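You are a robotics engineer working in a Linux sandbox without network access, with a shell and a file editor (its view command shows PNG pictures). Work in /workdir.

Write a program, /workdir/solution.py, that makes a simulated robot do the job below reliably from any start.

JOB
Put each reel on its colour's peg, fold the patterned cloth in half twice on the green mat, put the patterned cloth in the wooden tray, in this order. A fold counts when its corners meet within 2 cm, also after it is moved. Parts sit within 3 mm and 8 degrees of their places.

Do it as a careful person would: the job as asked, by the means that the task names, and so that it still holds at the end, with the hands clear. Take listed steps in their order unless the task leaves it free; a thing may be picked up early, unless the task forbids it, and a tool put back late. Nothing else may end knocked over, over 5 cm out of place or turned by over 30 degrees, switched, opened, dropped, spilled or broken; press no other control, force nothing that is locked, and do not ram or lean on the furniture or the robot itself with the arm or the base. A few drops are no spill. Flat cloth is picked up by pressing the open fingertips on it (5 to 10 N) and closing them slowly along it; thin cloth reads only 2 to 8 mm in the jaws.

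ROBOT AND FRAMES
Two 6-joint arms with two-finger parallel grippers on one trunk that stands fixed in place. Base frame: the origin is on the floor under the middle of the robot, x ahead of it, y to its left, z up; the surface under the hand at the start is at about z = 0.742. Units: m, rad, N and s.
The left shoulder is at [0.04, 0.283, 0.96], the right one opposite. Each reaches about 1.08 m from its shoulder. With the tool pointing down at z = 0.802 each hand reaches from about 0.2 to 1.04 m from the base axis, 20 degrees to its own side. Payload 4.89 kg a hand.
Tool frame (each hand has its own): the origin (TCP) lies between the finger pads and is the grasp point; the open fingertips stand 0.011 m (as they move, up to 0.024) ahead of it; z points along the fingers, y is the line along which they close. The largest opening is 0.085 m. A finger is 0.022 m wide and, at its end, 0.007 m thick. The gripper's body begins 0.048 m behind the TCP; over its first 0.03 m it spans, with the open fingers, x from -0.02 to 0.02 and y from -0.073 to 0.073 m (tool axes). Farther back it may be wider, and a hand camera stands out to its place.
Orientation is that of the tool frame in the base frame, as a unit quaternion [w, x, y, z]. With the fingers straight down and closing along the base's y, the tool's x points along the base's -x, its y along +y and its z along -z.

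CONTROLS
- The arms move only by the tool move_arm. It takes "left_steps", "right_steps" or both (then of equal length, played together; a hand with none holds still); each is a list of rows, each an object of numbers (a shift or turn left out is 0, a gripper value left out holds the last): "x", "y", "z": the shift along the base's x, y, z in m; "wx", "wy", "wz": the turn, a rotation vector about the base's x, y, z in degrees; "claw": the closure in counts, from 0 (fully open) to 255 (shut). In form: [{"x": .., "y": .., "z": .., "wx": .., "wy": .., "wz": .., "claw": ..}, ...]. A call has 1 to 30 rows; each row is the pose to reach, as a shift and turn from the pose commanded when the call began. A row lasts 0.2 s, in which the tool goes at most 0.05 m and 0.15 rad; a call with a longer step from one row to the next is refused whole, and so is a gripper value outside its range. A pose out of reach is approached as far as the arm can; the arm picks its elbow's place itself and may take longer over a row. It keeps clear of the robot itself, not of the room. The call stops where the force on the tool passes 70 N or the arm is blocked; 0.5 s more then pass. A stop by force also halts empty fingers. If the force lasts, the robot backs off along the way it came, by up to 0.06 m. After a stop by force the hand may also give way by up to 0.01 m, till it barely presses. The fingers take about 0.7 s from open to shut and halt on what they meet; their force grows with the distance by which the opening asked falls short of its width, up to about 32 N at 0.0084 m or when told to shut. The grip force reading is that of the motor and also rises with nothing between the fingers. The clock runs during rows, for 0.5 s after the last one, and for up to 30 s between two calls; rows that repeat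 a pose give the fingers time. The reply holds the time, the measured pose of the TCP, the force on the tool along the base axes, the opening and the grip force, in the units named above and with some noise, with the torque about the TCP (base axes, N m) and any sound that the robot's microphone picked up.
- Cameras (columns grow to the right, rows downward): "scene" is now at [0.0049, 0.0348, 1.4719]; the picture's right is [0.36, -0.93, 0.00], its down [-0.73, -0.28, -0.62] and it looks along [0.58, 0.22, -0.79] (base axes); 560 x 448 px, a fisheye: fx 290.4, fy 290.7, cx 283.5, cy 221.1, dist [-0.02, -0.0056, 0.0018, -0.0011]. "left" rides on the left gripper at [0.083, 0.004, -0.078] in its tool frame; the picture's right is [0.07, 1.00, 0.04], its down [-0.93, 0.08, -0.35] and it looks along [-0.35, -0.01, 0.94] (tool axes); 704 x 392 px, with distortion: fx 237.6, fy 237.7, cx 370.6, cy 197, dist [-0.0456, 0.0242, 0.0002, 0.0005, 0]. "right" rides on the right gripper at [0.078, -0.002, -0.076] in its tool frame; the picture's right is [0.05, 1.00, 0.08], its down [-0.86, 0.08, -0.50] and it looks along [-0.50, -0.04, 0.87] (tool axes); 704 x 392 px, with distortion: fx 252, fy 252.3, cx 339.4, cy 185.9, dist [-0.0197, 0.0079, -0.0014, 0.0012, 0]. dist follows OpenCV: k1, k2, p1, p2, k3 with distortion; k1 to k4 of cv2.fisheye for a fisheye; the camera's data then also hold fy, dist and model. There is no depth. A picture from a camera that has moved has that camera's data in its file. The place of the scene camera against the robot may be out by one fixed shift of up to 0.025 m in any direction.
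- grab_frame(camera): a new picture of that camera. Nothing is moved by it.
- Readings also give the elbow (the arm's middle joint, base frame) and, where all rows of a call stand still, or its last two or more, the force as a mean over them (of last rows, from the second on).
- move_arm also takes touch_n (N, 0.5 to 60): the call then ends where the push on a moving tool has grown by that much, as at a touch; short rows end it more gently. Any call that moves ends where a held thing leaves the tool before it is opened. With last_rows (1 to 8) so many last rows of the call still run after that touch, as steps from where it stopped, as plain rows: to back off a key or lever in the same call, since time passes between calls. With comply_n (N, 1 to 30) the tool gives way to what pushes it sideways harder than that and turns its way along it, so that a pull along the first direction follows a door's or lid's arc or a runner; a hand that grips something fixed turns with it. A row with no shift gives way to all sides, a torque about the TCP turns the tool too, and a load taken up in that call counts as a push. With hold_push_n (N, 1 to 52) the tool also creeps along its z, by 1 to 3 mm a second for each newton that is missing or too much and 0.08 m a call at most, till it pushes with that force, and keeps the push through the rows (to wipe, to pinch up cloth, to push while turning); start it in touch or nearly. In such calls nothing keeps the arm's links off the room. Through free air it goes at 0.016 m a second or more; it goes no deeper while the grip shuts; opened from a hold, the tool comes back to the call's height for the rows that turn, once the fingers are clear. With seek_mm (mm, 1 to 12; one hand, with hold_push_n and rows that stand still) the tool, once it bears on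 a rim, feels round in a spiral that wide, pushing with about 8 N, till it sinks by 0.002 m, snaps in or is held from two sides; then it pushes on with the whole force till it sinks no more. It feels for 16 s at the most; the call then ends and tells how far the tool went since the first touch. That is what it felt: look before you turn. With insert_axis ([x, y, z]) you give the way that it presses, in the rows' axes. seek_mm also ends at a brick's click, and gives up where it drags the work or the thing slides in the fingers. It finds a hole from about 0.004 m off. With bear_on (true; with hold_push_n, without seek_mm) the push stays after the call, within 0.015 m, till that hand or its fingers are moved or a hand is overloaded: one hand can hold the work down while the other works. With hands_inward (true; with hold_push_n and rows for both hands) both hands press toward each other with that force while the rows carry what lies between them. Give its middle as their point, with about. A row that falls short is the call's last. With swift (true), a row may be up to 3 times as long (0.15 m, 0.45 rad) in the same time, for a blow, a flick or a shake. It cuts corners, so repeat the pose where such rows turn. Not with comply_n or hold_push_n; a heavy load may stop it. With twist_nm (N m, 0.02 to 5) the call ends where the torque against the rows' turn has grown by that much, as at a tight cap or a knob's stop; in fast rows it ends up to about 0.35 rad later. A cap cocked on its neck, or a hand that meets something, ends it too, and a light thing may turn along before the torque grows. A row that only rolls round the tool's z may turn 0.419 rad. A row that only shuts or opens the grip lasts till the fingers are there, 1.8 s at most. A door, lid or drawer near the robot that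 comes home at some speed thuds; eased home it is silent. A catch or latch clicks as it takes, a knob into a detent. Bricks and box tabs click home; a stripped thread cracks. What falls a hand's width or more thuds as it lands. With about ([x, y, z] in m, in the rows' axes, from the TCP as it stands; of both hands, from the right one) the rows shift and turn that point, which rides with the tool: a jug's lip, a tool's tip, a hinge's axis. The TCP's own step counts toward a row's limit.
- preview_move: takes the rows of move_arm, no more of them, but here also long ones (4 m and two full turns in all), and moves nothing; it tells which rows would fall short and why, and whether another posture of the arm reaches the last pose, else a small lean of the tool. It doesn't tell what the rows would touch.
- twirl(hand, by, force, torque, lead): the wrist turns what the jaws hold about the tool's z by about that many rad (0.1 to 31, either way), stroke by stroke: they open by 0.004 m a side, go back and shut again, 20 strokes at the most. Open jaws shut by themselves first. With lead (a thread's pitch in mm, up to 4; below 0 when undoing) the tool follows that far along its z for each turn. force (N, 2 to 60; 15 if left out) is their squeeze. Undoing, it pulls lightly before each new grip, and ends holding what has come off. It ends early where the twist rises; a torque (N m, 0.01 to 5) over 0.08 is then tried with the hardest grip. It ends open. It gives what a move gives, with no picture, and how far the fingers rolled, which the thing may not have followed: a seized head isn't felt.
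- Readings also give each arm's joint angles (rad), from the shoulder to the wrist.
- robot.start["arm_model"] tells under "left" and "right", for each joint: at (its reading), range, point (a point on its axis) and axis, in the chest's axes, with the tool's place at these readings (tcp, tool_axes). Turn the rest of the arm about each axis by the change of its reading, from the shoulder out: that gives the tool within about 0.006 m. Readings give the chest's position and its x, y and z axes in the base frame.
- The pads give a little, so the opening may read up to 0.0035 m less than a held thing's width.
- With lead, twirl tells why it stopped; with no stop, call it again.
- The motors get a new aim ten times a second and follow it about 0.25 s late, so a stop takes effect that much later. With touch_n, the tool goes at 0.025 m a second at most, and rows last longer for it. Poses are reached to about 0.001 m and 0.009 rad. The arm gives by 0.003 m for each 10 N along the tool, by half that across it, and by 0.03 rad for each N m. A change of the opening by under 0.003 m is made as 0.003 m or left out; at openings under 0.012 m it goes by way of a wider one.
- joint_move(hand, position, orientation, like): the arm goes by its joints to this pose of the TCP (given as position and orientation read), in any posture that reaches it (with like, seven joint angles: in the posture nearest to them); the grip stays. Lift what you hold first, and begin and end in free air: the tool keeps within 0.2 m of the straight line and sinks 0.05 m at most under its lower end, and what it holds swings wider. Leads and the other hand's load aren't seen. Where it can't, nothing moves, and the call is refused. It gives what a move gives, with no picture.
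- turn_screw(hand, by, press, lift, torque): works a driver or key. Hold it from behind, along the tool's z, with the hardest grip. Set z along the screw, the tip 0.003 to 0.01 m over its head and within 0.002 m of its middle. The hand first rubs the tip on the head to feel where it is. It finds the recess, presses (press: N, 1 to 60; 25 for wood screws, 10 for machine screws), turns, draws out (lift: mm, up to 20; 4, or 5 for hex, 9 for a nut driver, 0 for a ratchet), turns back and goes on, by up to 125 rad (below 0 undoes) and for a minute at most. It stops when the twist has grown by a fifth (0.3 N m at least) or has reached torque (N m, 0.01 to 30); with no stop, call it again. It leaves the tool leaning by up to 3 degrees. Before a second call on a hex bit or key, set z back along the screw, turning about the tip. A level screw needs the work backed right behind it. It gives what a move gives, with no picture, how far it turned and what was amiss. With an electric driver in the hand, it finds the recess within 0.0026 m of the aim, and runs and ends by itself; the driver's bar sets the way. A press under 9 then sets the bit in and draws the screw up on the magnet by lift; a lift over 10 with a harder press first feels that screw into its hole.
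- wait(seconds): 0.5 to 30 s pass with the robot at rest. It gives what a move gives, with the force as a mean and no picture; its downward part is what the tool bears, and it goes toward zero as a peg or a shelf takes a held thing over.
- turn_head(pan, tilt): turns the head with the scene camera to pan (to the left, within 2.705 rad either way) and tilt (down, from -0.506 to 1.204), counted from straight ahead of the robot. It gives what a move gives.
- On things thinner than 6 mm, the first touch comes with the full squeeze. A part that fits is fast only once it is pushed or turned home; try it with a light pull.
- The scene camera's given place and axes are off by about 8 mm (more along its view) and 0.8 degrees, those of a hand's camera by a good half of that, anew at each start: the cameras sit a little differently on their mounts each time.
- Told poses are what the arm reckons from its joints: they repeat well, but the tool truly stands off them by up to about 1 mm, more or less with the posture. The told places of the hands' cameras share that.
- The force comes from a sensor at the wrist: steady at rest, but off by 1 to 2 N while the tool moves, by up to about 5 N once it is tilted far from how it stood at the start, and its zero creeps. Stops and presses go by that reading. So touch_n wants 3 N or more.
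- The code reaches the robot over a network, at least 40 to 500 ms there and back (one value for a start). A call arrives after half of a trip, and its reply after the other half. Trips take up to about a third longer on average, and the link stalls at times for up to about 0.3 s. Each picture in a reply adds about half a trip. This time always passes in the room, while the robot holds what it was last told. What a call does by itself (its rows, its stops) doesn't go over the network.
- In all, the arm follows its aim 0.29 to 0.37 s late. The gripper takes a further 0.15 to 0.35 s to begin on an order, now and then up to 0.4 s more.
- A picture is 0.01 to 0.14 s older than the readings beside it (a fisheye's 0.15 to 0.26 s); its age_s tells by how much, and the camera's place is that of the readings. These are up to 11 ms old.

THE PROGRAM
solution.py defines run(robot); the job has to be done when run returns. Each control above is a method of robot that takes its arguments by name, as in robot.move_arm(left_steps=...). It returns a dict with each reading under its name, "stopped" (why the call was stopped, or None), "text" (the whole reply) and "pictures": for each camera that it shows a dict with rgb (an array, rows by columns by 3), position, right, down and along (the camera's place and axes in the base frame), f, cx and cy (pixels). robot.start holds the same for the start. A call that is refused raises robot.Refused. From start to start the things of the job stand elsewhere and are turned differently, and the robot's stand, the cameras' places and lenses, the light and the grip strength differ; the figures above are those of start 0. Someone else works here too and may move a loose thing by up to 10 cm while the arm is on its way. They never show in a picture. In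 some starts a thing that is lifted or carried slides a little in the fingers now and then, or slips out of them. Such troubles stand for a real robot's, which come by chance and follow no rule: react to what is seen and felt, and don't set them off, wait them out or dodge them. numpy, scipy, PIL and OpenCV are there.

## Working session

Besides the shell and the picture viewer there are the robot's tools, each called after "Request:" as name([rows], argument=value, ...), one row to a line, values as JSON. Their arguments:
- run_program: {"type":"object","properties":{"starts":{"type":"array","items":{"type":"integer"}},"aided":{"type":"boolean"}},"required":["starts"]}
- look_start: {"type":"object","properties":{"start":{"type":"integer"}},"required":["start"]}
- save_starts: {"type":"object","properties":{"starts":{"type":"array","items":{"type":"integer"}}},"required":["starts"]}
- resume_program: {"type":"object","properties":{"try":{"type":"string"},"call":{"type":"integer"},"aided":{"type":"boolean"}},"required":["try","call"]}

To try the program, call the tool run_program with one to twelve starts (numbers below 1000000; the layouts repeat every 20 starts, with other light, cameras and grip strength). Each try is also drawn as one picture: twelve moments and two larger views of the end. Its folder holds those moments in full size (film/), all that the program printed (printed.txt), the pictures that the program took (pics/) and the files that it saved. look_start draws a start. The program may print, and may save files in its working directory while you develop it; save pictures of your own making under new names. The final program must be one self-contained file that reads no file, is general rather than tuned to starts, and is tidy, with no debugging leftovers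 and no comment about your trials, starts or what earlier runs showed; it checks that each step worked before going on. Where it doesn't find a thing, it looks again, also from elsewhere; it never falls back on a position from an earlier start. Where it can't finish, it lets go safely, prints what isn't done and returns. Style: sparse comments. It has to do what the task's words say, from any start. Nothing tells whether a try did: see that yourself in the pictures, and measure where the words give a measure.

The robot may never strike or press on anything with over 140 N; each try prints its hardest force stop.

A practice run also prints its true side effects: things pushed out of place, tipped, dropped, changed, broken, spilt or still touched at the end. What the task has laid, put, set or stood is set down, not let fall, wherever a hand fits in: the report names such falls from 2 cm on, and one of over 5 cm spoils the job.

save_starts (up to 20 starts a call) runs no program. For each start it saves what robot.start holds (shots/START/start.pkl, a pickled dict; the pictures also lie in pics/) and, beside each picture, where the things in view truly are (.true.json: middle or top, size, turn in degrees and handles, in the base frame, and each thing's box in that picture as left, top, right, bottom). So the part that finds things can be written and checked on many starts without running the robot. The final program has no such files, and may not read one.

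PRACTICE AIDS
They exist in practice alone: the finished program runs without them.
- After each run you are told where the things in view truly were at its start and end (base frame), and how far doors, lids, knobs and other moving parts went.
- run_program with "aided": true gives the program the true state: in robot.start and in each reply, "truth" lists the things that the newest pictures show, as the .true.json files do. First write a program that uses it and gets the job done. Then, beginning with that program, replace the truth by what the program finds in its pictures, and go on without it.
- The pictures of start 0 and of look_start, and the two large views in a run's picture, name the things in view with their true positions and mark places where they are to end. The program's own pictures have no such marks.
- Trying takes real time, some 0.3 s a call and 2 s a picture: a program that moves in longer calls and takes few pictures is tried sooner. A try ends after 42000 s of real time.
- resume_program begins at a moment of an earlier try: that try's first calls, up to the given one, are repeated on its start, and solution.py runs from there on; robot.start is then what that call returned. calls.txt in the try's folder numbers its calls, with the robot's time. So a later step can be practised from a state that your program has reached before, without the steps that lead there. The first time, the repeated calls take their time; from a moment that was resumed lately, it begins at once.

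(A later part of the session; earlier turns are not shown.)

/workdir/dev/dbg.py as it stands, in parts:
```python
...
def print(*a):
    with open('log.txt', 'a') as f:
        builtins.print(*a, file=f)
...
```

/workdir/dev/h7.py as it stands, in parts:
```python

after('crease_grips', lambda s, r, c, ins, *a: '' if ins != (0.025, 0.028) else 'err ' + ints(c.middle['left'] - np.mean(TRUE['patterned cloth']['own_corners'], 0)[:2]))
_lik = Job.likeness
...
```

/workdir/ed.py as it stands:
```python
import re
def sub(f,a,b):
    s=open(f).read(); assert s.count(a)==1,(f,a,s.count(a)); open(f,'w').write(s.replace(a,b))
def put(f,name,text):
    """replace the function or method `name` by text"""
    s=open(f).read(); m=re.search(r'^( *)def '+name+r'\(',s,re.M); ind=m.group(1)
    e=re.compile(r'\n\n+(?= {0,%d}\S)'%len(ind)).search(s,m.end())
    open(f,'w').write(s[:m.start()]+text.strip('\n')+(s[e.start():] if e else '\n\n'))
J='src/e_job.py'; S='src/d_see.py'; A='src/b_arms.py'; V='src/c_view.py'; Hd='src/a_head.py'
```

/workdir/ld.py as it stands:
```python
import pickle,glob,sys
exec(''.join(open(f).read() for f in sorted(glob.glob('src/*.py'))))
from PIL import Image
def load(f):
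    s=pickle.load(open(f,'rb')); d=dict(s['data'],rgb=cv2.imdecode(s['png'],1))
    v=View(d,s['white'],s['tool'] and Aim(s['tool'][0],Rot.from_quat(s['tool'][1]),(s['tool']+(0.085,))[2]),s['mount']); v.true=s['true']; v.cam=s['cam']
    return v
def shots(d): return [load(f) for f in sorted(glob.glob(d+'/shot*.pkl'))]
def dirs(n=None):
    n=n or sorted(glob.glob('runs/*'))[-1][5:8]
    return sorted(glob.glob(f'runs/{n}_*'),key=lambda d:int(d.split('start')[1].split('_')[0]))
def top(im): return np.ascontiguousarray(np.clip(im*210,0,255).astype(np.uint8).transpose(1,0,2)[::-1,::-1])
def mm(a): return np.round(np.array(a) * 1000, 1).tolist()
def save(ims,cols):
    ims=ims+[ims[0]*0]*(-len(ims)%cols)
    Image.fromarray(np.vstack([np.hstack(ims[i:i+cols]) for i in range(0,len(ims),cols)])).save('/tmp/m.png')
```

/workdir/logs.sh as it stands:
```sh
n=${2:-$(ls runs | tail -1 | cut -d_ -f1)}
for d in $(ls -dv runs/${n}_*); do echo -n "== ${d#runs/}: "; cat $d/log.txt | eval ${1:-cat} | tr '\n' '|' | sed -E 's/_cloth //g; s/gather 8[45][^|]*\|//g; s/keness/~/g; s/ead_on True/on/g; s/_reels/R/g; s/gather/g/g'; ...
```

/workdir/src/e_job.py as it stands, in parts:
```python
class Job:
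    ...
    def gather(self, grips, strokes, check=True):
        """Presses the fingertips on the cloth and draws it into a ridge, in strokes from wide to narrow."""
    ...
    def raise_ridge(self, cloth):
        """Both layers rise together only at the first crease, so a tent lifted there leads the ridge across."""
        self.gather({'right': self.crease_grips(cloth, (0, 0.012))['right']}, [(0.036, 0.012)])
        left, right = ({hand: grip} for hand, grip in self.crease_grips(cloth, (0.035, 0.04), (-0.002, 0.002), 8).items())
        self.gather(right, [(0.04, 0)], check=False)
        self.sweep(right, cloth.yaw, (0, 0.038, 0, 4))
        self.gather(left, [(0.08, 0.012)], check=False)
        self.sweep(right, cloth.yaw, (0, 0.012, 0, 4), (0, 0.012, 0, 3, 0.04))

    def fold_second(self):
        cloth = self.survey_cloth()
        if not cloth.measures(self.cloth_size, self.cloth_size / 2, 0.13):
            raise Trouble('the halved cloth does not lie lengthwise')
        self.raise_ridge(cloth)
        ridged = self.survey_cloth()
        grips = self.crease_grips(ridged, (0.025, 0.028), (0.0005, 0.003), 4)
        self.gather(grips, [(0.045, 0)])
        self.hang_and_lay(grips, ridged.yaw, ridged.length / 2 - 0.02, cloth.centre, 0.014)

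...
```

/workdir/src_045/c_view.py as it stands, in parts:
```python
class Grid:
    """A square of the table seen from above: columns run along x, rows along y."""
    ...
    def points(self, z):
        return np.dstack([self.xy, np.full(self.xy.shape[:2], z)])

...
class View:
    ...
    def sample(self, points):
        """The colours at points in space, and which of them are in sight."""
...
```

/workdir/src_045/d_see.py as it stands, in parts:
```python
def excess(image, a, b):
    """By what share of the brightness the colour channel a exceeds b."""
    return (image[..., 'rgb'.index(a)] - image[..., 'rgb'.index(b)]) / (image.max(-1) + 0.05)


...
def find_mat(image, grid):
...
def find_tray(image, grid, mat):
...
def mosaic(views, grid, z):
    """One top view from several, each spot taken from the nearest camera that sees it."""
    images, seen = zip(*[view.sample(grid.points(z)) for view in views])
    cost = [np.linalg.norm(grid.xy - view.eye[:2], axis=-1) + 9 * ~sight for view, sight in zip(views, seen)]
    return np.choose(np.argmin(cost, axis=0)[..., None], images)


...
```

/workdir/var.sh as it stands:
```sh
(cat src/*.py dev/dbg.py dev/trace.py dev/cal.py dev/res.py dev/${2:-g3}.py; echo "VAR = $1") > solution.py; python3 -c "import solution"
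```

View /tmp/m.png

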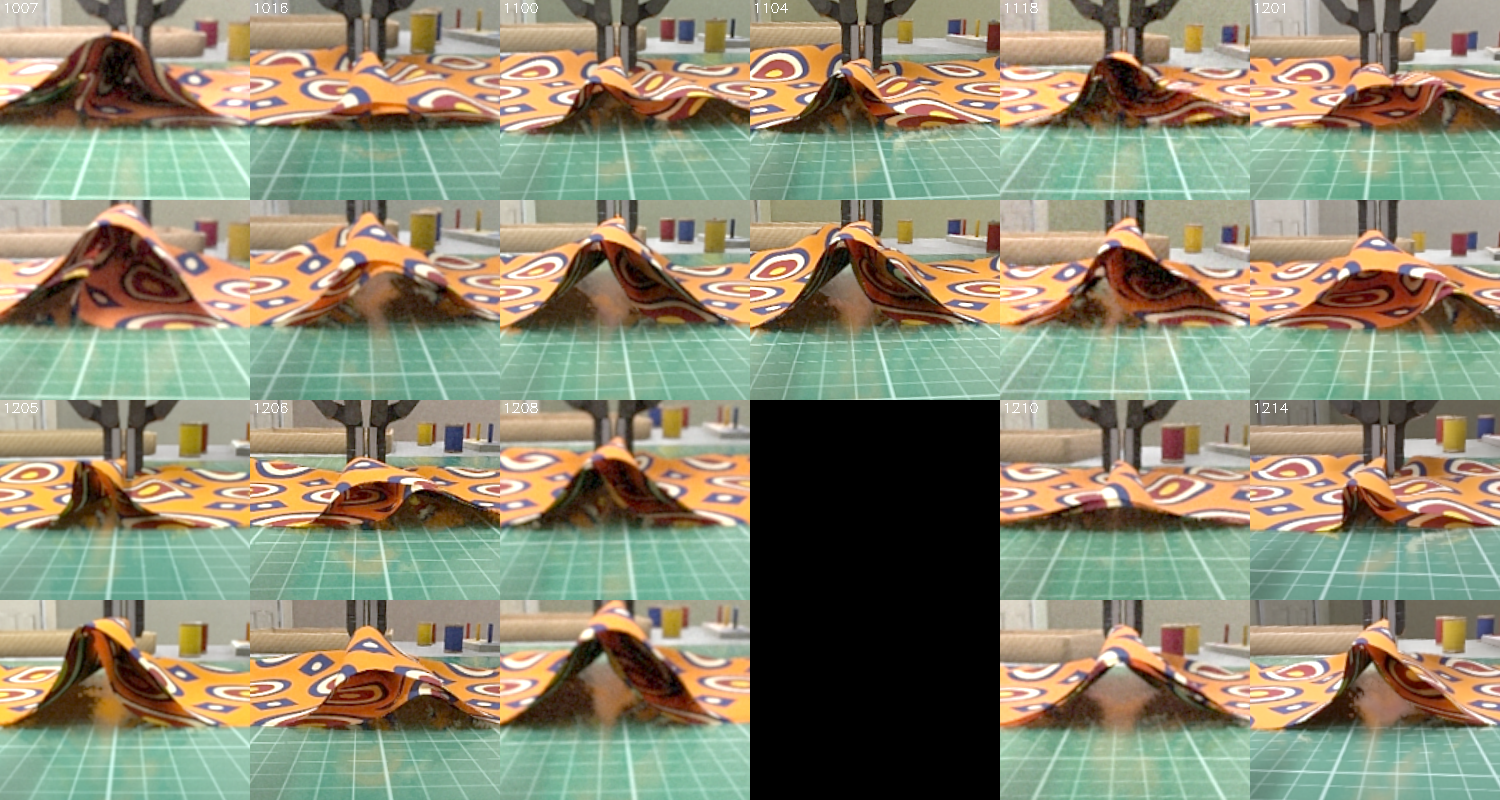

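Request:
resume_program(try="045_start1103", call=228, aided=true)

```text
start 1103: the program ran to its end; ended at 639 s after 76 calls; force stops 0; side effects: none; picture: runs/059_start1103/film.png
truly, at the start (base frame, m): blue thread reel middle [0.664, -0.271, 0.755], turned 95.0 degrees; yellow thread reel middle [0.63, -0.125, 0.755], turned -1.0 degrees; red thread reel middle [0.651, -0.188, 0.755], turned 104.0 degrees; patterned cloth middle [0.785, 0.15, 0.736], its own corners [[0.971, -0.022, 0.735], [0.96, 0.334, 0.735], [0.6, 0.324, 0.735], [0.612, -0.036, 0.735]], 100% lying open; green mat top [0.765, 0.145, 0.735], turned 92.0 degrees; order tray top [0.861, -0.249, 0.738], turned -99.0 degrees; reel holder middle [0.59, -0.267, 0.755], turned -78.0 degrees; wooden tray middle [0.861, -0.249, 0.748], turned -99.0 degrees
truly, at the end (base frame, m): blue thread reel middle [0.578, -0.207, 0.768], turned -153.0 degrees; yellow thread reel middle [0.59, -0.268, 0.768], turned -43.0 degrees; red thread reel middle [0.603, -0.328, 0.768], turned 98.0 degrees; patterned cloth middle [0.869, -0.253, 0.742], its own corners [[0.808, -0.147, 0.738], [0.81, -0.155, 0.738], [0.814, -0.151, 0.738], [0.817, -0.15, 0.738]], 22% lying open; green mat top [0.765, 0.145, 0.735], turned 92.0 degrees; order tray top [0.861, -0.249, 0.738], turned -99.0 degrees; wooden tray middle [0.861, -0.249, 0.748], turned -99.0 degrees; teal t-shirt middle [0.734, 0.608, 0.759], its own corners (two of the hem, then the upper outer ends) [[0.752, 0.601, 0.734], [0.715, 0.658, 0.734], [0.692, 0.693, 0.738], [0.803, 0.538, 0.734]], the middle of its top edge [0.728, 0.723, 0.734], 24% lying open; reel holder middle [0.59, -0.267, 0.755], turned -78.0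 degrees; glue bottle middle [1.026, 0.523, 0.82], turned -136.0 degrees
```

```bash
cd /workdir && cat > lg.sh <<'EOF'
bash logs.sh "grep -vE 'keness 0.[89]|flat|gather|_grips \$|ead_on True|_reels' | sed -E 's/_grips //'" $1
EOF
bash lg.sh
```

```text
== 059_start1103: 176,354,174,358 0.97 f1 -1,8 0,4|182,256,186,313 0.92 f1 1,6 -1,1|err -2,-3|185,167,168,153 0.95 [6,4 10,-6 5,-3] MAX 11 top 26|151,178,158,173 0.94 [0,8 10,8 5,4] MAX 12 top 27|urn_up 85.3/1.4|END [-2,8 7,5 4,4] MAX 9 top 25|
```

```bash
cd /workdir && cat > q.py <<'EOF'
from ld import *
v=shots('runs/058_start1209')[0]; grid=Grid((0.75,0),0.7,0.004); im=v.sample(grid.points(0.752))[0]
mat=find_mat(im,grid); print(mat, mat and find_tray(im,grid,mat))
wood=(excess(im,'r','b')>0.22)&(excess(im,'r','g')>0.08)
V=shots('runs/059_start1103')
save([top(im),top(np.dstack([wood]*3)*1.0)]+[cv2.resize(V[k].data['rgb'][:,156:548],(351,351)) for k in (3,5)],4)
EOF
python3 q.py
```

```text
Box(centre=array([0.8175726 , 0.01993973]), yaw=np.float64(-0.10487701478202904), size=array([0.46228803, 0.46082241])) NoneTraceback (most recent call last):
  File "/workdir/q.py", line 6, in <module>
    save([top(im),top(np.dstack([wood]*3)*1.0)]+[cv2.resize(V[k].data['rgb'][:,156:548],(351,351)) for k in (3,5)],4)
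    ~~~~^^^^^^^^^^^^^^^^^^^^^^^^^^^^^^^^^^^^^^^^^^^^^^^^^^^^^^^^^^^^^^^^^^^^^^^^^^^^^^^^^^^^^^^^^^^^^^^^^^^^^^^^^^^^^
  File "/workdir/ld.py", line 16, in save
    Image.fromarray(np.vstack([np.hstack(ims[i:i+cols]) for i in range(0,len(ims),cols)])).save('/tmp/m.png')
                               ~~~~~~~~~^^^^^^^^^^^^^^^
    return _nx.concatenate(arrs, 1, dtype=dtype, casting=casting)
           ~~~~~~~~~~~~~~~^^^^^^^^^^^^^^^^^^^^^^^^^^^^^^^^^^^^^^^
ValueError: all the input array dimensions except for the concatenation axis must match exactly, but along dimension 0, the array at index 0 has size 350 and the array at index 2 has size 351
```

View /tmp/m.png

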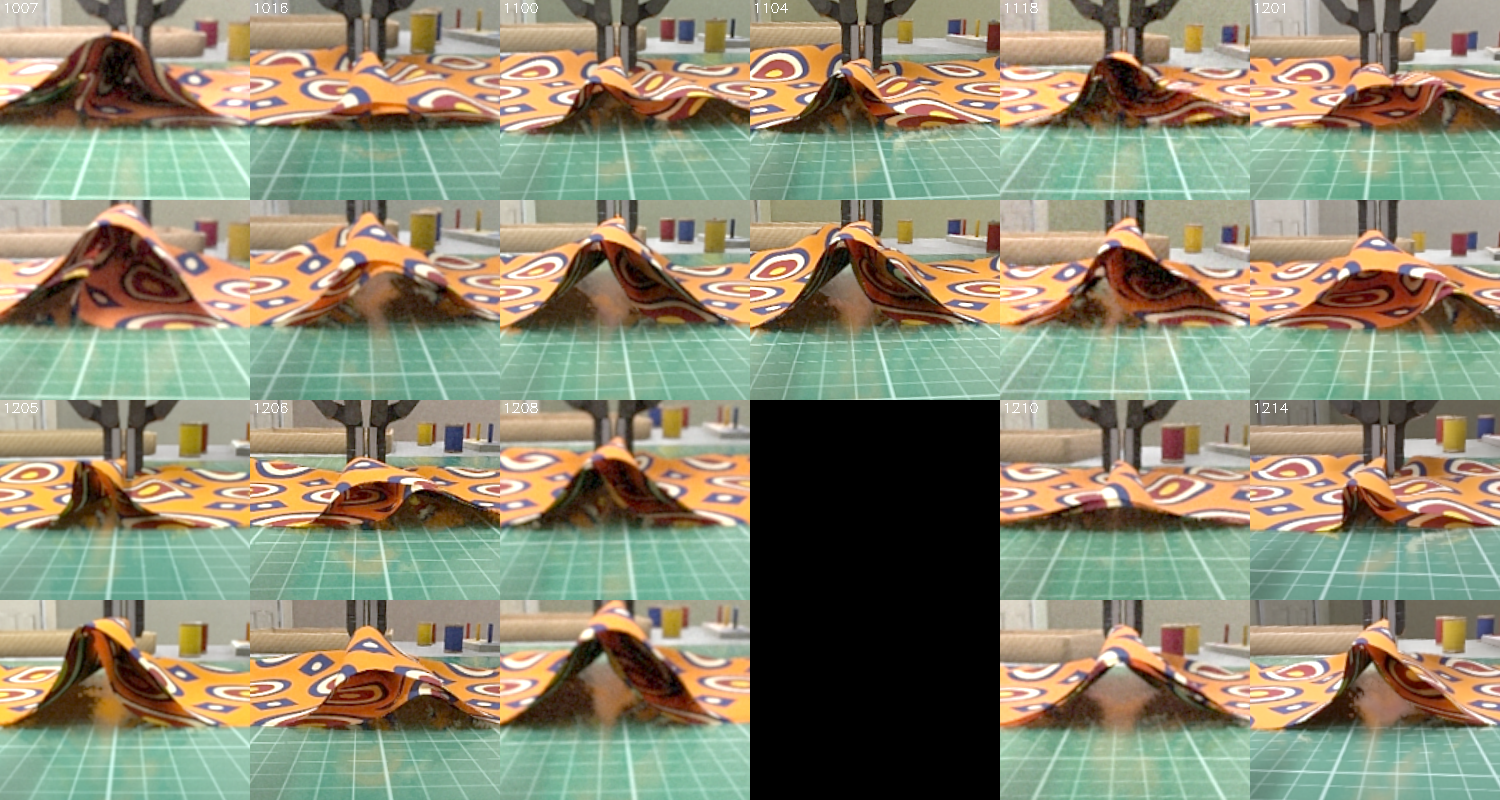

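```bash
cd /workdir && sed -i '1s/.*/import pickle,glob,sys,os\nos.path.exists("\/tmp\/m.png") and os.remove("\/tmp\/m.png")/' ld.py && sed -i 's/351,351/350,350/' q.py && python3 q.py
```

```text
Box(centre=array([0.8175726 , 0.01993973]), yaw=np.float64(-0.10487701478202904), size=array([0.46228803, 0.46082241])) None
```

View /tmp/m.png

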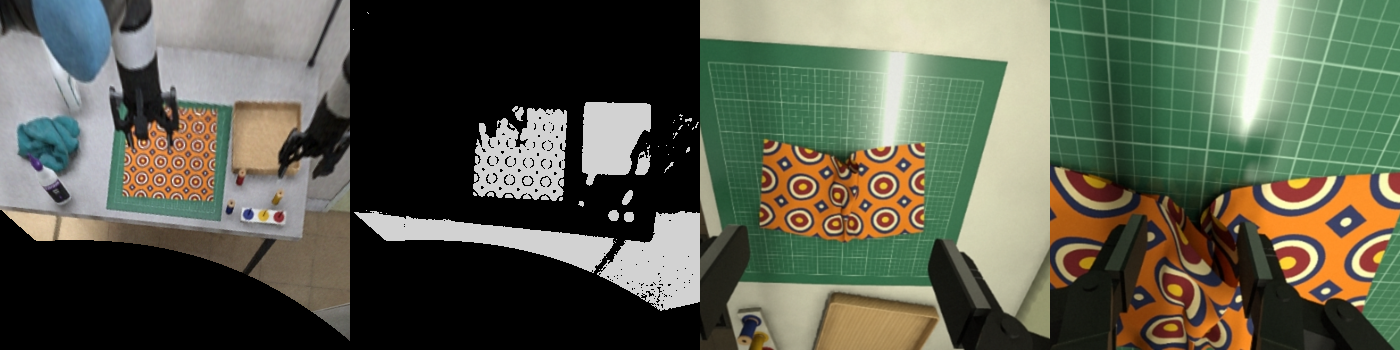

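```bash
cd /workdir && cat > /tmp/e.py <<'EOF'
from ed import *
sub(J,"[(0.08, 0.012)]","[(0.08, 0.038)]")
sub(J,"self.gather(grips, [(0.045, 0)])","self.gather(grips, [(0.055, 0)])")
sub(J,"ridged.length / 2 - 0.02,","ridged.length / 2 - 0.025,")
EOF
PYTHONPATH=. python3 /tmp/e.py && bash var.sh 0 h7
```

```text
(no output)
```

Request:
run_program(starts=[1007,1016,1100,1104,1118,1201,1205,1208,1214,1206,1209,1210], aided=true)

```text
start 1007: the program ran to its end; ended at 262 s after 144 calls; force stops 0; side effects: none; picture: runs/060_start1007/film.png
truly, at the start (base frame, m): blue thread reel middle [0.631, -0.308, 0.76], turned 126.0 degrees; yellow thread reel middle [0.63, -0.049, 0.76], turned 78.0 degrees; red thread reel middle [0.637, -0.209, 0.76], turned -101.0 degrees; patterned cloth middle [0.782, 0.22, 0.741], its own corners [[0.969, 0.049, 0.741], [0.956, 0.405, 0.741], [0.596, 0.393, 0.741], [0.61, 0.034, 0.741]], 100% lying open; green mat top [0.759, 0.205, 0.74], turned 90.0 degrees; order tray top [0.805, -0.187, 0.743], turned -86.0 degrees; wooden tray middle [0.805, -0.187, 0.753], turned -86.0 degrees; reel holder middle [0.56, -0.179, 0.76], turned -80.0 degrees
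truly, at the end (base frame, m): blue thread reel middle [0.631, -0.308, 0.76], turned 126.0 degrees; yellow thread reel middle [0.63, -0.049, 0.76], turned 78.0 degrees; red thread reel middle [0.637, -0.209, 0.76], turned -101.0 degrees; patterned cloth middle [0.808, -0.196, 0.747], its own corners [[0.726, -0.113, 0.745], [0.728, -0.117, 0.743], [0.726, -0.11, 0.744], [0.726, -0.115, 0.744]], 22% lying open; green mat top [0.759, 0.205, 0.74], turned 90.0 degrees; order tray top [0.805, -0.187, 0.743], turned -86.0 degrees; wooden tray middle [0.805, -0.187, 0.753], turned -86.0 degrees; teal t-shirt middle [0.749, 0.669, 0.764], its own corners (two of the hem, then the upper outer ends) [[0.766, 0.661, 0.74], [0.732, 0.719, 0.74], [0.711, 0.756, 0.744], [0.814, 0.596, 0.739]], the middle of its top edge [0.748, 0.784, 0.74], 24% lying open; spray bottle middle [1.122, -0.193, 0.873], turned -164.0 degrees; reel holder middle [0.56, -0.179, 0.76], turned -80.0 degrees

start 1016: the program ran to its end; ended at 316 s after 144 calls; force stops 0; side effects: none; picture: runs/060_start1016/film.png
truly, at the start (base frame, m): blue thread reel middle [0.678, -0.112, 0.76], turned -13.0 degrees; yellow thread reel middle [0.694, -0.024, 0.76], turned -53.0 degrees; red thread reel middle [0.661, -0.283, 0.76], turned 4.0 degrees; patterned cloth middle [0.76, 0.255, 0.741], its own corners [[0.955, 0.092, 0.741], [0.925, 0.448, 0.741], [0.566, 0.419, 0.741], [0.596, 0.061, 0.741]], 100% lying open; green mat top [0.762, 0.237, 0.741], turned 95.0 degrees; order tray top [0.858, -0.146, 0.744], turned -81.0 degrees; reel holder middle [0.606, -0.164, 0.76], turned -70.0 degrees; wooden tray middle [0.858, -0.146, 0.754], turned -81.0 degrees
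truly, at the end (base frame, m): blue thread reel middle [0.678, -0.112, 0.76], turned -13.0 degrees; yellow thread reel middle [0.694, -0.024, 0.76], turned -53.0 degrees; red thread reel middle [0.661, -0.283, 0.76], turned 4.0 degrees; patterned cloth middle [0.867, -0.155, 0.747], its own corners [[0.782, -0.071, 0.745], [0.791, -0.071, 0.744], [0.783, -0.074, 0.744], [0.788, -0.069, 0.745]], 22% lying open; green mat top [0.762, 0.237, 0.741], turned 95.0 degrees; order tray top [0.858, -0.146, 0.744], turned -81.0 degrees; wooden tray middle [0.858, -0.146, 0.754], turned -81.0 degrees; teal t-shirt middle [0.709, 0.698, 0.764], its own corners (two of the hem, then the upper outer ends) [[0.727, 0.692, 0.74], [0.688, 0.747, 0.74], [0.663, 0.781, 0.744], [0.781, 0.631, 0.739]], the middle of its top edge [0.698, 0.812, 0.74], 24% lying open; spray bottle middle [0.911, 0.675, 0.873], turned 131.0 degrees; reel holder middle [0.606, -0.164, 0.76], turned -70.0 degrees

start 1100: the program ran to its end; ended at 303 s after 144 calls; force stops 0; side effects: none; picture: runs/060_start1100/film.png
truly, at the start (base frame, m): blue thread reel middle [0.511, -0.238, 0.764], turned 43.0 degrees; yellow thread reel middle [0.513, -0.086, 0.764], turned -180.0 degrees; red thread reel middle [0.533, -0.286, 0.764], turned -100.0 degrees; patterned cloth middle [0.649, 0.188, 0.745], its own corners [[0.844, 0.025, 0.744], [0.814, 0.38, 0.744], [0.455, 0.352, 0.744], [0.485, -0.006, 0.744]], 100% lying open; green mat top [0.665, 0.164, 0.744], turned 87.0 degrees; order tray top [0.73, -0.232, 0.748], turned -92.0 degrees; wooden tray middle [0.73, -0.232, 0.758], turned -92.0 degrees; reel holder middle [0.453, -0.223, 0.764], turned -96.0 degrees
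truly, at the end (base frame, m): blue thread reel middle [0.511, -0.238, 0.764], turned 43.0 degrees; yellow thread reel middle [0.513, -0.086, 0.764], turned -180.0 degrees; red thread reel middle [0.533, -0.286, 0.764], turned -100.0 degrees; patterned cloth middle [0.734, -0.235, 0.751], its own corners [[0.652, -0.147, 0.75], [0.664, -0.147, 0.748], [0.666, -0.141, 0.748], [0.675, -0.134, 0.749]], 23% lying open; green mat top [0.665, 0.164, 0.744], turned 87.0 degrees; order tray top [0.73, -0.232, 0.748], turned -92.0 degrees; wooden tray middle [0.73, -0.232, 0.758], turned -92.0 degrees; teal t-shirt middle [0.673, 0.628, 0.768], its own corners (two of the hem, then the upper outer ends) [[0.69, 0.619, 0.743], [0.659, 0.679, 0.744], [0.639, 0.716, 0.748], [0.736, 0.552, 0.743]], the middle of its top edge [0.678, 0.743, 0.744], 24% lying open; reel holder middle [0.453, -0.223, 0.764], turned -96.0 degrees

start 1104: the program ran to its end; ended at 301 s after 144 calls; force stops 0; side effects: none; picture: runs/060_start1104/film.png
truly, at the start (base frame, m): blue thread reel middle [0.48, -0.326, 0.756], turned -170.0 degrees; yellow thread reel middle [0.597, -0.225, 0.756], turned 92.0 degrees; red thread reel middle [0.514, -0.054, 0.756], turned -139.0 degrees; patterned cloth middle [0.686, 0.193, 0.739], its own corners [[0.883, 0.033, 0.738], [0.849, 0.388, 0.738], [0.49, 0.355, 0.738], [0.524, -0.003, 0.738]], 100% lying open; green mat top [0.709, 0.191, 0.738], turned 87.0 degrees; order tray top [0.77, -0.222, 0.741], turned -100.0 degrees; reel holder middle [0.485, -0.194, 0.756], turned -87.0 degrees; wooden tray middle [0.77, -0.222, 0.752], turned -100.0 degrees
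truly, at the end (base frame, m): blue thread reel middle [0.48, -0.326, 0.756], turned -170.0 degrees; yellow thread reel middle [0.597, -0.225, 0.756], turned 92.0 degrees; red thread reel middle [0.514, -0.054, 0.756], turned -139.0 degrees; patterned cloth middle [0.777, -0.232, 0.744], its own corners [[0.727, -0.129, 0.743], [0.725, -0.128, 0.742], [0.727, -0.123, 0.742], [0.732, -0.127, 0.742]], 23% lying open; green mat top [0.709, 0.191, 0.738], turned 87.0 degrees; order tray top [0.77, -0.222, 0.741], turned -100.0 degrees; wooden tray middle [0.77, -0.222, 0.752], turned -100.0 degrees; teal t-shirt middle [0.72, 0.655, 0.762], its own corners (two of the hem, then the upper outer ends) [[0.737, 0.647, 0.737], [0.706, 0.707, 0.737], [0.686, 0.744, 0.741], [0.782, 0.579, 0.737]], the middle of its top edge [0.725, 0.77, 0.737], 24% lying open; spray bottle middle [0.951, 0.601, 0.871], turned 45.0 degrees; reel holder middle [0.485, -0.194, 0.756], turned -87.0 degrees

start 1118: the program ran to its end; ended at 334 s after 156 calls; force stops 0; side effects: none; picture: runs/060_start1118/film.png
truly, at the start (base frame, m): blue thread reel middle [0.624, -0.299, 0.762], turned 177.0 degrees; yellow thread reel middle [0.695, -0.226, 0.762], turned 150.0 degrees; red thread reel middle [0.646, -0.027, 0.762], turned -31.0 degrees; patterned cloth middle [0.823, 0.25, 0.743], its own corners [[1.006, 0.075, 0.743], [1.0, 0.431, 0.743], [0.64, 0.426, 0.743], [0.647, 0.066, 0.743]], 100% lying open; green mat top [0.82, 0.226, 0.743], turned 91.0 degrees; order tray top [0.895, -0.16, 0.746], turned -78.0 degrees; reel holder middle [0.631, -0.169, 0.762], turned -88.0 degrees; wooden tray middle [0.895, -0.16, 0.756], turned -78.0 degrees
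truly, at the end (base frame, m): blue thread reel middle [0.624, -0.299, 0.762], turned 177.0 degrees; yellow thread reel middle [0.695, -0.226, 0.762], turned 150.0 degrees; red thread reel middle [0.646, -0.027, 0.762], turned -31.0 degrees; patterned cloth middle [0.905, -0.169, 0.749], its own corners [[0.812, -0.091, 0.746], [0.82, -0.094, 0.746], [0.819, -0.087, 0.746], [0.823, -0.09, 0.747]], 23% lying open; green mat top [0.82, 0.226, 0.743], turned 91.0 degrees; order tray top [0.895, -0.16, 0.746], turned -78.0 degrees; wooden tray middle [0.895, -0.16, 0.756], turned -78.0 degrees; teal t-shirt middle [0.798, 0.69, 0.766], its own corners (two of the hem, then the upper outer ends) [[0.815, 0.682, 0.742], [0.78, 0.74, 0.742], [0.758, 0.776, 0.746], [0.865, 0.618, 0.741]], the middle of its top edge [0.794, 0.804, 0.742], 24% lying open; glue bottle middle [0.981, 0.641, 0.828], turned 102.0 degrees; reel holder middle [0.631, -0.169, 0.762], turned -88.0 degrees

start 1201: the program ran to its end; ended at 271 s after 144 calls; force stops 0; side effects: none; picture: runs/060_start1201/film.png
truly, at the start (base frame, m): blue thread reel middle [0.503, -0.255, 0.756], turned -80.0 degrees; yellow thread reel middle [0.604, -0.213, 0.756], turned 123.0 degrees; red thread reel middle [0.538, -0.109, 0.756], turned -39.0 degrees; patterned cloth middle [0.608, 0.254, 0.739], its own corners [[0.822, 0.116, 0.738], [0.748, 0.465, 0.738], [0.395, 0.392, 0.738], [0.47, 0.041, 0.738]], 100% lying open; green mat top [0.623, 0.28, 0.738], turned 95.0 degrees; order tray top [0.765, -0.091, 0.741], turned -77.0 degrees; wooden tray middle [0.765, -0.091, 0.751], turned -77.0 degrees; reel holder middle [0.468, -0.113, 0.756], turned -94.0 degrees
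truly, at the end (base frame, m): blue thread reel middle [0.503, -0.255, 0.756], turned -80.0 degrees; yellow thread reel middle [0.604, -0.213, 0.756], turned 123.0 degrees; red thread reel middle [0.538, -0.109, 0.756], turned -39.0 degrees; patterned cloth middle [0.775, -0.095, 0.744], its own corners [[0.694, -0.021, 0.743], [0.685, -0.018, 0.741], [0.686, -0.008, 0.742], [0.696, -0.021, 0.742]], 22% lying open; green mat top [0.623, 0.28, 0.738], turned 95.0 degrees; order tray top [0.765, -0.091, 0.741], turned -77.0 degrees; wooden tray middle [0.765, -0.091, 0.751], turned -77.0 degrees; teal t-shirt middle [0.567, 0.741, 0.762], its own corners (two of the hem, then the upper outer ends) [[0.586, 0.735, 0.737], [0.546, 0.79, 0.738], [0.521, 0.824, 0.742], [0.64, 0.675, 0.737]], the middle of its top edge [0.556, 0.856, 0.738], 24% lying open

start 1205: the program ran to its end; ended at 272 s after 144 calls; force stops 0; side effects: none; picture: runs/060_start1205/film.png
truly, at the start (base frame, m): blue thread reel middle [0.62, -0.15, 0.769], turned -14.0 degrees; yellow thread reel middle [0.698, -0.206, 0.769], turned 22.0 degrees; red thread reel middle [0.672, -0.262, 0.769], turned -8.0 degrees; patterned cloth middle [0.833, 0.081, 0.749], its own corners [[1.003, -0.107, 0.748], [1.023, 0.249, 0.748], [0.663, 0.27, 0.748], [0.643, -0.089, 0.748]], 100% lying open; green mat top [0.814, 0.082, 0.748], turned 84.0 degrees; order tray top [0.868, -0.332, 0.751], turned -85.0 degrees; reel holder middle [0.58, -0.289, 0.769], turned -108.0 degrees; glue bottle middle [0.649, 0.53, 0.834], turned -61.0 degrees
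truly, at the end (base frame, m): blue thread reel middle [0.62, -0.15, 0.769], turned -14.0 degrees; yellow thread reel middle [0.698, -0.206, 0.769], turned 22.0 degrees; red thread reel middle [0.672, -0.262, 0.769], turned -8.0 degrees; patterned cloth middle [0.873, -0.338, 0.755], its own corners [[0.797, -0.245, 0.753], [0.79, -0.264, 0.752], [0.787, -0.259, 0.752], [0.792, -0.255, 0.752]], 21% lying open; green mat top [0.814, 0.082, 0.748], turned 84.0 degrees; order tray top [0.868, -0.332, 0.751], turned -85.0 degrees; glue bottle middle [0.649, 0.53, 0.834], turned -61.0 degrees; wooden tray middle [0.868, -0.332, 0.762], turned -85.0 degrees; teal t-shirt middle [0.848, 0.545, 0.772], its own corners (two of the hem, then the upper outer ends) [[0.865, 0.536, 0.747], [0.836, 0.597, 0.747], [0.818, 0.635, 0.751], [0.906, 0.466, 0.747]], the middle of its top edge [0.858, 0.66, 0.748], 24% lying open; spray bottle middle [1.034, 0.508, 0.881], turned -169.0 degrees; reel holder middle [0.58, -0.289, 0.769], turned -108.0 degrees

start 1208: the program ran to its end; ended at 335 s after 144 calls; force stops 0; side effects: none; picture: runs/060_start1208/film.png
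truly, at the start (base frame, m): blue thread reel middle [0.624, -0.442, 0.766], turned -121.0 degrees; yellow thread reel middle [0.612, -0.255, 0.766], turned 4.0 degrees; red thread reel middle [0.575, -0.441, 0.766], turned -9.0 degrees; patterned cloth middle [0.689, 0.089, 0.746], its own corners [[0.873, -0.085, 0.746], [0.865, 0.272, 0.746], [0.505, 0.265, 0.746], [0.513, -0.095, 0.746]], 100% lying open; green mat top [0.679, 0.07, 0.746], turned 93.0 degrees; order tray top [0.793, -0.321, 0.748], turned -81.0 degrees; reel holder middle [0.516, -0.332, 0.766], turned -92.0 degrees; wooden tray middle [0.793, -0.321, 0.758], turned -81.0 degrees
truly, at the end (base frame, m): blue thread reel middle [0.624, -0.442, 0.766], turned -121.0 degrees; yellow thread reel middle [0.612, -0.255, 0.766], turned 4.0 degrees; red thread reel middle [0.575, -0.441, 0.766], turned -9.0 degrees; patterned cloth middle [0.798, -0.32, 0.752], its own corners [[0.707, -0.244, 0.75], [0.722, -0.237, 0.749], [0.716, -0.233, 0.749], [0.715, -0.235, 0.749]], 23% lying open; green mat top [0.679, 0.07, 0.746], turned 93.0 degrees; order tray top [0.793, -0.321, 0.748], turned -81.0 degrees; wooden tray middle [0.793, -0.321, 0.758], turned -81.0 degrees; teal t-shirt middle [0.642, 0.533, 0.769], its own corners (two of the hem, then the upper outer ends) [[0.66, 0.526, 0.745], [0.623, 0.583, 0.745], [0.599, 0.618, 0.749], [0.712, 0.464, 0.744]], the middle of its top edge [0.635, 0.648, 0.745], 24% lying open; reel holder middle [0.516, -0.332, 0.766], turned -92.0 degrees

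start 1214: the program ran to its end; ended at 332 s after 144 calls; force stops 0; side effects: none; picture: runs/060_start1214/film.png
truly, at the start (base frame, m): blue thread reel middle [0.665, -0.45, 0.759], turned 54.0 degrees; yellow thread reel middle [0.75, -0.246, 0.759], turned -2.0 degrees; red thread reel middle [0.747, -0.363, 0.759], turned -70.0 degrees; patterned cloth middle [0.871, 0.029, 0.739], its own corners [[1.057, -0.144, 0.739], [1.046, 0.213, 0.739], [0.686, 0.203, 0.739], [0.697, -0.157, 0.739]], 100% lying open; green mat top [0.845, 0.058, 0.738], turned 88.0 degrees; order tray top [0.964, -0.324, 0.741], turned -82.0 degrees; reel holder middle [0.648, -0.324, 0.759], turned -87.0 degrees
truly, at the end (base frame, m): blue thread reel middle [0.665, -0.45, 0.759], turned 54.0 degrees; yellow thread reel middle [0.75, -0.246, 0.759], turned -2.0 degrees; red thread reel middle [0.747, -0.363, 0.759], turned -70.0 degrees; patterned cloth middle [0.968, -0.323, 0.746], its own corners [[0.88, -0.242, 0.743], [0.887, -0.242, 0.741], [0.881, -0.243, 0.742], [0.891, -0.239, 0.742]], 22% lying open; green mat top [0.845, 0.058, 0.738], turned 88.0 degrees; order tray top [0.964, -0.324, 0.741], turned -82.0 degrees; glue bottle middle [0.653, 0.46, 0.824], turned -117.0 degrees; wooden tray middle [0.964, -0.324, 0.75], turned -82.0 degrees; teal t-shirt middle [0.845, 0.522, 0.762], its own corners (two of the hem, then the upper outer ends) [[0.862, 0.514, 0.737], [0.829, 0.573, 0.738], [0.809, 0.61, 0.742], [0.909, 0.447, 0.737]], the middle of its top edge [0.847, 0.637, 0.738], 24% lying open; spray bottle middle [1.039, 0.449, 0.871], turned -45.0 degrees; reel holder middle [0.648, -0.324, 0.759], turned -87.0 degrees

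start 1206: the program ran to its end; ended at 329 s after 144 calls; force stops 0; side effects: none; picture: runs/060_start1206/film.png
truly, at the start (base frame, m): blue thread reel middle [0.616, -0.16, 0.754], turned -153.0 degrees; yellow thread reel middle [0.634, -0.303, 0.754], turned 115.0 degrees; red thread reel middle [0.616, -0.356, 0.754], turned -1.0 degrees; patterned cloth middle [0.767, 0.149, 0.736], its own corners [[0.966, -0.007, 0.735], [0.925, 0.347, 0.735], [0.568, 0.307, 0.735], [0.609, -0.05, 0.735]], 100% lying open; green mat top [0.742, 0.143, 0.735], turned 90.0 degrees; order tray top [0.817, -0.251, 0.738], turned -95.0 degrees; reel holder middle [0.554, -0.249, 0.754], turned -89.0 degrees; wooden tray middle [0.817, -0.251, 0.747], turned -95.0 degrees
truly, at the end (base frame, m): blue thread reel middle [0.616, -0.16, 0.754], turned -153.0 degrees; yellow thread reel middle [0.634, -0.303, 0.754], turned 115.0 degrees; red thread reel middle [0.616, -0.356, 0.754], turned -1.0 degrees; patterned cloth middle [0.827, -0.257, 0.741], its own corners [[0.778, -0.152, 0.739], [0.767, -0.157, 0.738], [0.767, -0.153, 0.738], [0.779, -0.153, 0.739]], 23% lying open; green mat top [0.742, 0.143, 0.735], turned 90.0 degrees; order tray top [0.817, -0.251, 0.738], turned -95.0 degrees; wooden tray middle [0.817, -0.251, 0.747], turned -95.0 degrees; teal t-shirt middle [0.727, 0.607, 0.759], its own corners (two of the hem, then the upper outer ends) [[0.745, 0.599, 0.734], [0.71, 0.657, 0.734], [0.688, 0.693, 0.738], [0.793, 0.534, 0.734]], the middle of its top edge [0.726, 0.722, 0.734], 24% lying open; glue bottle middle [1.129, -0.275, 0.82], turned 172.0 degrees; reel holder middle [0.554, -0.249, 0.754], turned -89.0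 degrees

start 1209: the program ran to its end; ended at 321 s after 148 calls; force stops 0; side effects: none; picture: runs/060_start1209/film.png
truly, at the start (base frame, m): blue thread reel middle [0.597, -0.213, 0.763], turned 74.0 degrees; yellow thread reel middle [0.635, -0.397, 0.763], turned -141.0 degrees; red thread reel middle [0.712, -0.254, 0.763], turned -41.0 degrees; patterned cloth middle [0.827, 0.021, 0.744], its own corners [[0.997, -0.167, 0.744], [1.018, 0.188, 0.744], [0.658, 0.211, 0.744], [0.637, -0.148, 0.744]], 100% lying open; green mat top [0.81, 0.024, 0.743], turned 84.0 degrees; order tray top [0.869, -0.354, 0.746], turned -91.0 degrees; reel holder middle [0.571, -0.346, 0.763], turned -95.0 degrees; wooden tray middle [0.869, -0.354, 0.756], turned -91.0 degrees
truly, at the end (base frame, m): blue thread reel middle [0.597, -0.213, 0.763], turned 74.0 degrees; yellow thread reel middle [0.635, -0.397, 0.763], turned -141.0 degrees; red thread reel middle [0.712, -0.254, 0.763], turned -41.0 degrees; patterned cloth middle [0.876, -0.356, 0.75], its own corners [[0.799, -0.263, 0.748], [0.81, -0.262, 0.746], [0.813, -0.258, 0.747], [0.81, -0.261, 0.747]], 23% lying open; green mat top [0.81, 0.024, 0.743], turned 84.0 degrees; order tray top [0.869, -0.354, 0.746], turned -91.0 degrees; glue bottle middle [0.647, 0.447, 0.829], turned -63.0 degrees; wooden tray middle [0.869, -0.354, 0.756], turned -91.0 degrees; teal t-shirt middle [0.847, 0.487, 0.767], its own corners (two of the hem, then the upper outer ends) [[0.864, 0.477, 0.743], [0.836, 0.539, 0.743], [0.818, 0.577, 0.747], [0.905, 0.407, 0.742]], the middle of its top edge [0.858, 0.601, 0.743], 24% lying open; spray bottle middle [1.042, 0.405, 0.876], turned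 -172.0 degrees

start 1210: the program ran to its end; ended at 286 s after 144 calls; force stops 0; side effects: none; picture: runs/060_start1210/film.png
truly, at the start (base frame, m): blue thread reel middle [0.705, -0.115, 0.756], turned -115.0 degrees; yellow thread reel middle [0.678, -0.184, 0.756], turned -122.0 degrees; red thread reel middle [0.709, -0.067, 0.756], turned 31.0 degrees; patterned cloth middle [0.752, 0.193, 0.737], its own corners [[0.951, 0.035, 0.736], [0.912, 0.39, 0.736], [0.554, 0.352, 0.736], [0.593, -0.005, 0.736]], 100% lying open; green mat top [0.77, 0.221, 0.736], turned 94.0 degrees; order tray top [0.914, -0.16, 0.74], turned -101.0 degrees; reel holder middle [0.601, -0.185, 0.756], turned -75.0 degrees
truly, at the end (base frame, m): blue thread reel middle [0.705, -0.115, 0.756], turned -115.0 degrees; yellow thread reel middle [0.678, -0.184, 0.756], turned -122.0 degrees; red thread reel middle [0.709, -0.067, 0.756], turned 31.0 degrees; patterned cloth middle [0.923, -0.16, 0.743], its own corners [[0.874, -0.052, 0.741], [0.874, -0.056, 0.74], [0.875, -0.049, 0.74], [0.88, -0.052, 0.741]], 23% lying open; green mat top [0.77, 0.221, 0.736], turned 94.0 degrees; order tray top [0.914, -0.16, 0.74], turned -101.0 degrees; wooden tray middle [0.914, -0.16, 0.75], turned -101.0 degrees; teal t-shirt middle [0.727, 0.683, 0.76], its own corners (two of the hem, then the upper outer ends) [[0.745, 0.676, 0.735], [0.707, 0.732, 0.736], [0.683, 0.767, 0.74], [0.798, 0.614, 0.735]], the middle of its top edge [0.719, 0.797, 0.736], 24% lying open; reel holder middle [0.601, -0.185, 0.756], turned -75.0 degrees
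```

```bash
cd /workdir && bash lg.sh
```

```text
== 060_start1007: 362,177,356,175 0.98 f1 -1,-1 -1,0|178,357,180,356 0.98 f1 0,0 0,-2|174,292,175,304 0.97 f1 2,0 -4,-4|err 1,-3|173,171,174,152 0.96 [9,-1 8,-1 9,-1] MAX 9 top 17|155,175,164,174 0.94 [1,9 1,8 1,9] MAX 9 top 17|urn_up 85.3/2.1|END [-2,4 -2,2 -2,7] MAX 7 top 27|
== 060_start1016: 361,178,356,174 0.97 f1 5,3 -4,2|178,359,177,354 0.97 f1 -3,5 -1,-4|176,297,173,281 0.97 f1 -1,5 -6,-7|err -1,4|177,168,180,148 0.95 [3,7 3,3 -1,5] MAX 7 top 16|149,179,163,177 0.95 [-8,1 -3,2 -6,-2] MAX 8 top 16|urn_up 85.3/2.0|END [-9,0 -3,2 -8,-3] MAX 9 top 27|
== 060_start1100: 360,178,356,176 0.97 f1 7,3 -2,2|173,356,181,356 0.97 f1 -2,8 -2,-1|176,258,192,315 0.93 f1 0,6 -3,-2|err -3,-3|184,161,173,155 0.95 [9,5 19,-7 8,-3] MAX 20 top 24|152,180,157,175 0.96 [-5,10 8,19 2,9] MAX 20 top 23|urn_up 85.2/2.0|END [-12,0 11,13 2,6] MAX 26 top 27|
== 060_start1104: 362,178,355,176 0.97 f1 -3,-3 2,-3|174,360,180,356 0.97 f1 2,-4 3,1|171,299,175,288 0.97 f1 3,-4 2,0|err 0,2|175,172,174,157 0.95 [9,-9 9,-7 6,-1] MAX 12 top 16|156,177,169,174 0.94 [9,6 8,6 2,5] MAX 10 top 14|urn_up 85.2/2.1|END [2,-1 7,1 2,5] MAX 7 top 25|
== 060_start1118: 362,180,352,176 0.98 f1 11,4 -3,4|178,356,172,356 0.98 f1 -4,11 -4,-3|173,291,174,293 0.97 f1 -4,11 -3,-3|err -1,2|176,180,177,151 0.96 [1,8 3,-3 6,1] MAX 11 top 20|150,179,176,175 0.95 [-8,0 3,3 -2,5] MAX 11 top 20|urn_up 84.7/1.9|END [-8,3 3,4 -1,7] MAX 11 top 23|
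== 060_start1201: 362,183,356,169 0.97 f1 -3,-4 1,-3|172,359,177,358 0.97 f1 3,-5 3,1|159,311,180,300 0.97 f1 0,-1 4,0|err -2,5|177,175,170,137 0.96 [3,-10 5,-13 13,-2] MAX 13 top 20|141,176,166,172 0.95 [11,5 13,6 1,13] MAX 14 top 17|urn_up 85.2/2.4|END [9,-3 11,-3 1,10] MAX 16 top 19|
== 060_start1205: 361,178,357,173 0.98 f1 1,0 -2,-1|177,359,181,356 0.97 f1 0,0 1,-1|176,284,178,288 0.96 f1 1,1 3,-2|err -1,-1|183,161,171,153 0.93 [25,-23 10,-3 6,1] MAX 33 top 22|141,181,162,172 0.93 [13,32 0,11 -3,6] MAX 34 top 22|urn_up 85.3/2.0|END [7,19 2,9 -3,5] MAX 20 top 27|
== 060_start1206: 362,179,357,176 0.97 f1 -1,-1 -3,-1|175,357,179,357 0.98 f1 0,-1 0,-3|168,300,177,294 0.97 f1 2,0 2,-2|err -1,2|177,175,172,153 0.95 [11,-7 10,-7 6,1] MAX 13 top 14|153,182,172,173 0.94 [10,9 9,8 1,6] MAX 13 top 14|urn_up 85.1/1.7|END [11,5 12,4 0,4] MAX 12 top 22|
== 060_start1208: 360,180,355,173 0.98 f1 -2,0 -6,0|175,357,182,359 0.98 f1 -1,-2 0,-6|171,291,179,299 0.97 f1 1,-1 -1,-8|err 2,0|179,175,173,146 0.95 [-1,5 1,4 2,6] MAX 6 top 14|143,177,171,177 0.95 [-6,-1 -5,0 -6,2] MAX 6 top 12|urn_up 85.3/2.0|END [-15,-7 -7,2 -6,4] MAX 16 top 23|
== 060_start1209: 361,178,357,179 0.97 f1 5,1 1,1|176,359,178,356 0.97 f1 -1,5 -1,0|170,286,183,298 0.95 f1 -2,6 -1,-1|err 0,-1|190,171,174,155 0.95 [-5,10 0,1 4,-2] MAX 15 top 20|154,186,167,176 0.94 [-11,-5 -2,-1 1,4] MAX 15 top 20|urn_up 85.3/2.0|END [-11,-1 0,1 3,4] MAX 14 top 20|
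== 060_start1210: 362,181,356,177 0.97 f1 1,1 -3,1|178,358,179,357 0.97 f1 -1,1 0,-3|174,292,177,293 0.97 f1 -1,2 3,-2|err -1,1|176,175,179,152 0.94 [3,2 4,-1 6,2] MAX 6 top 15|154,180,167,176 0.94 [-1,3 2,3 0,6] MAX 6 top 16|urn_up 85.1/2.1|END [0,4 6,4 1,7] MAX 7 top 22|
== 060_start1214: 360,176,355,178 0.98 f1 7,4 -2,3|175,359,175,356 0.98 f1 -3,7 -2,-2|178,284,172,303 0.96 f1 -1,6 -1,-3|err 0,-3|178,183,169,144 0.95 [2,8 6,-1 3,4] MAX 9 top 27|140,181,173,177 0.94 [-8,2 0,6 -5,3] MAX 9 top 27|urn_up 85.1/1.7|END [-7,0 4,3 -6,-1] MAX 11 top 25|
```

```bash
cd /workdir && cp -r src src_060 && cat > t17.py <<'EOF'
from ld import *
# per start: ridged top view, pre-grip picture, folded top view, tray view
rows=[]
for d in dirs(sys.argv[1]):
    if d.split('start')[1] not in sys.argv[2:]: continue
    V=shots(d); k=max(i for i,v in enumerate(V) if 'tag' in v.true and v.tool.opening<0.07)
    def tv(vs):
        c=vs[0].true['patterned cloth']; p=c.get('centre') or c['middle']; g=Grid(p,0.16,0.001); im=cv2.resize(top(mosaic(vs,g,p[2])),(300,300))
        for n,q in enumerate(c['own_corners']): cv2.putText(im,str(n),(int(150-(q[1]-p[1])/0.32*300)-3,int(150-(q[0]-p[0])/0.32*300)+3),0,0.35,(255,255,255),1)
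        return im
    rows+=[tv(V[k-2:k]),cv2.resize(V[k].data['rgb'][92:,216:516],(300,300)),tv(V[k+1:k+3]),cv2.resize(V[k+3].data['rgb'][:,166:558],(300,300)),tv(V[-2:])]
save(rows,5)
EOF
python3 t17.py 060 1100 1205 1208
```

```text
(no output)
```

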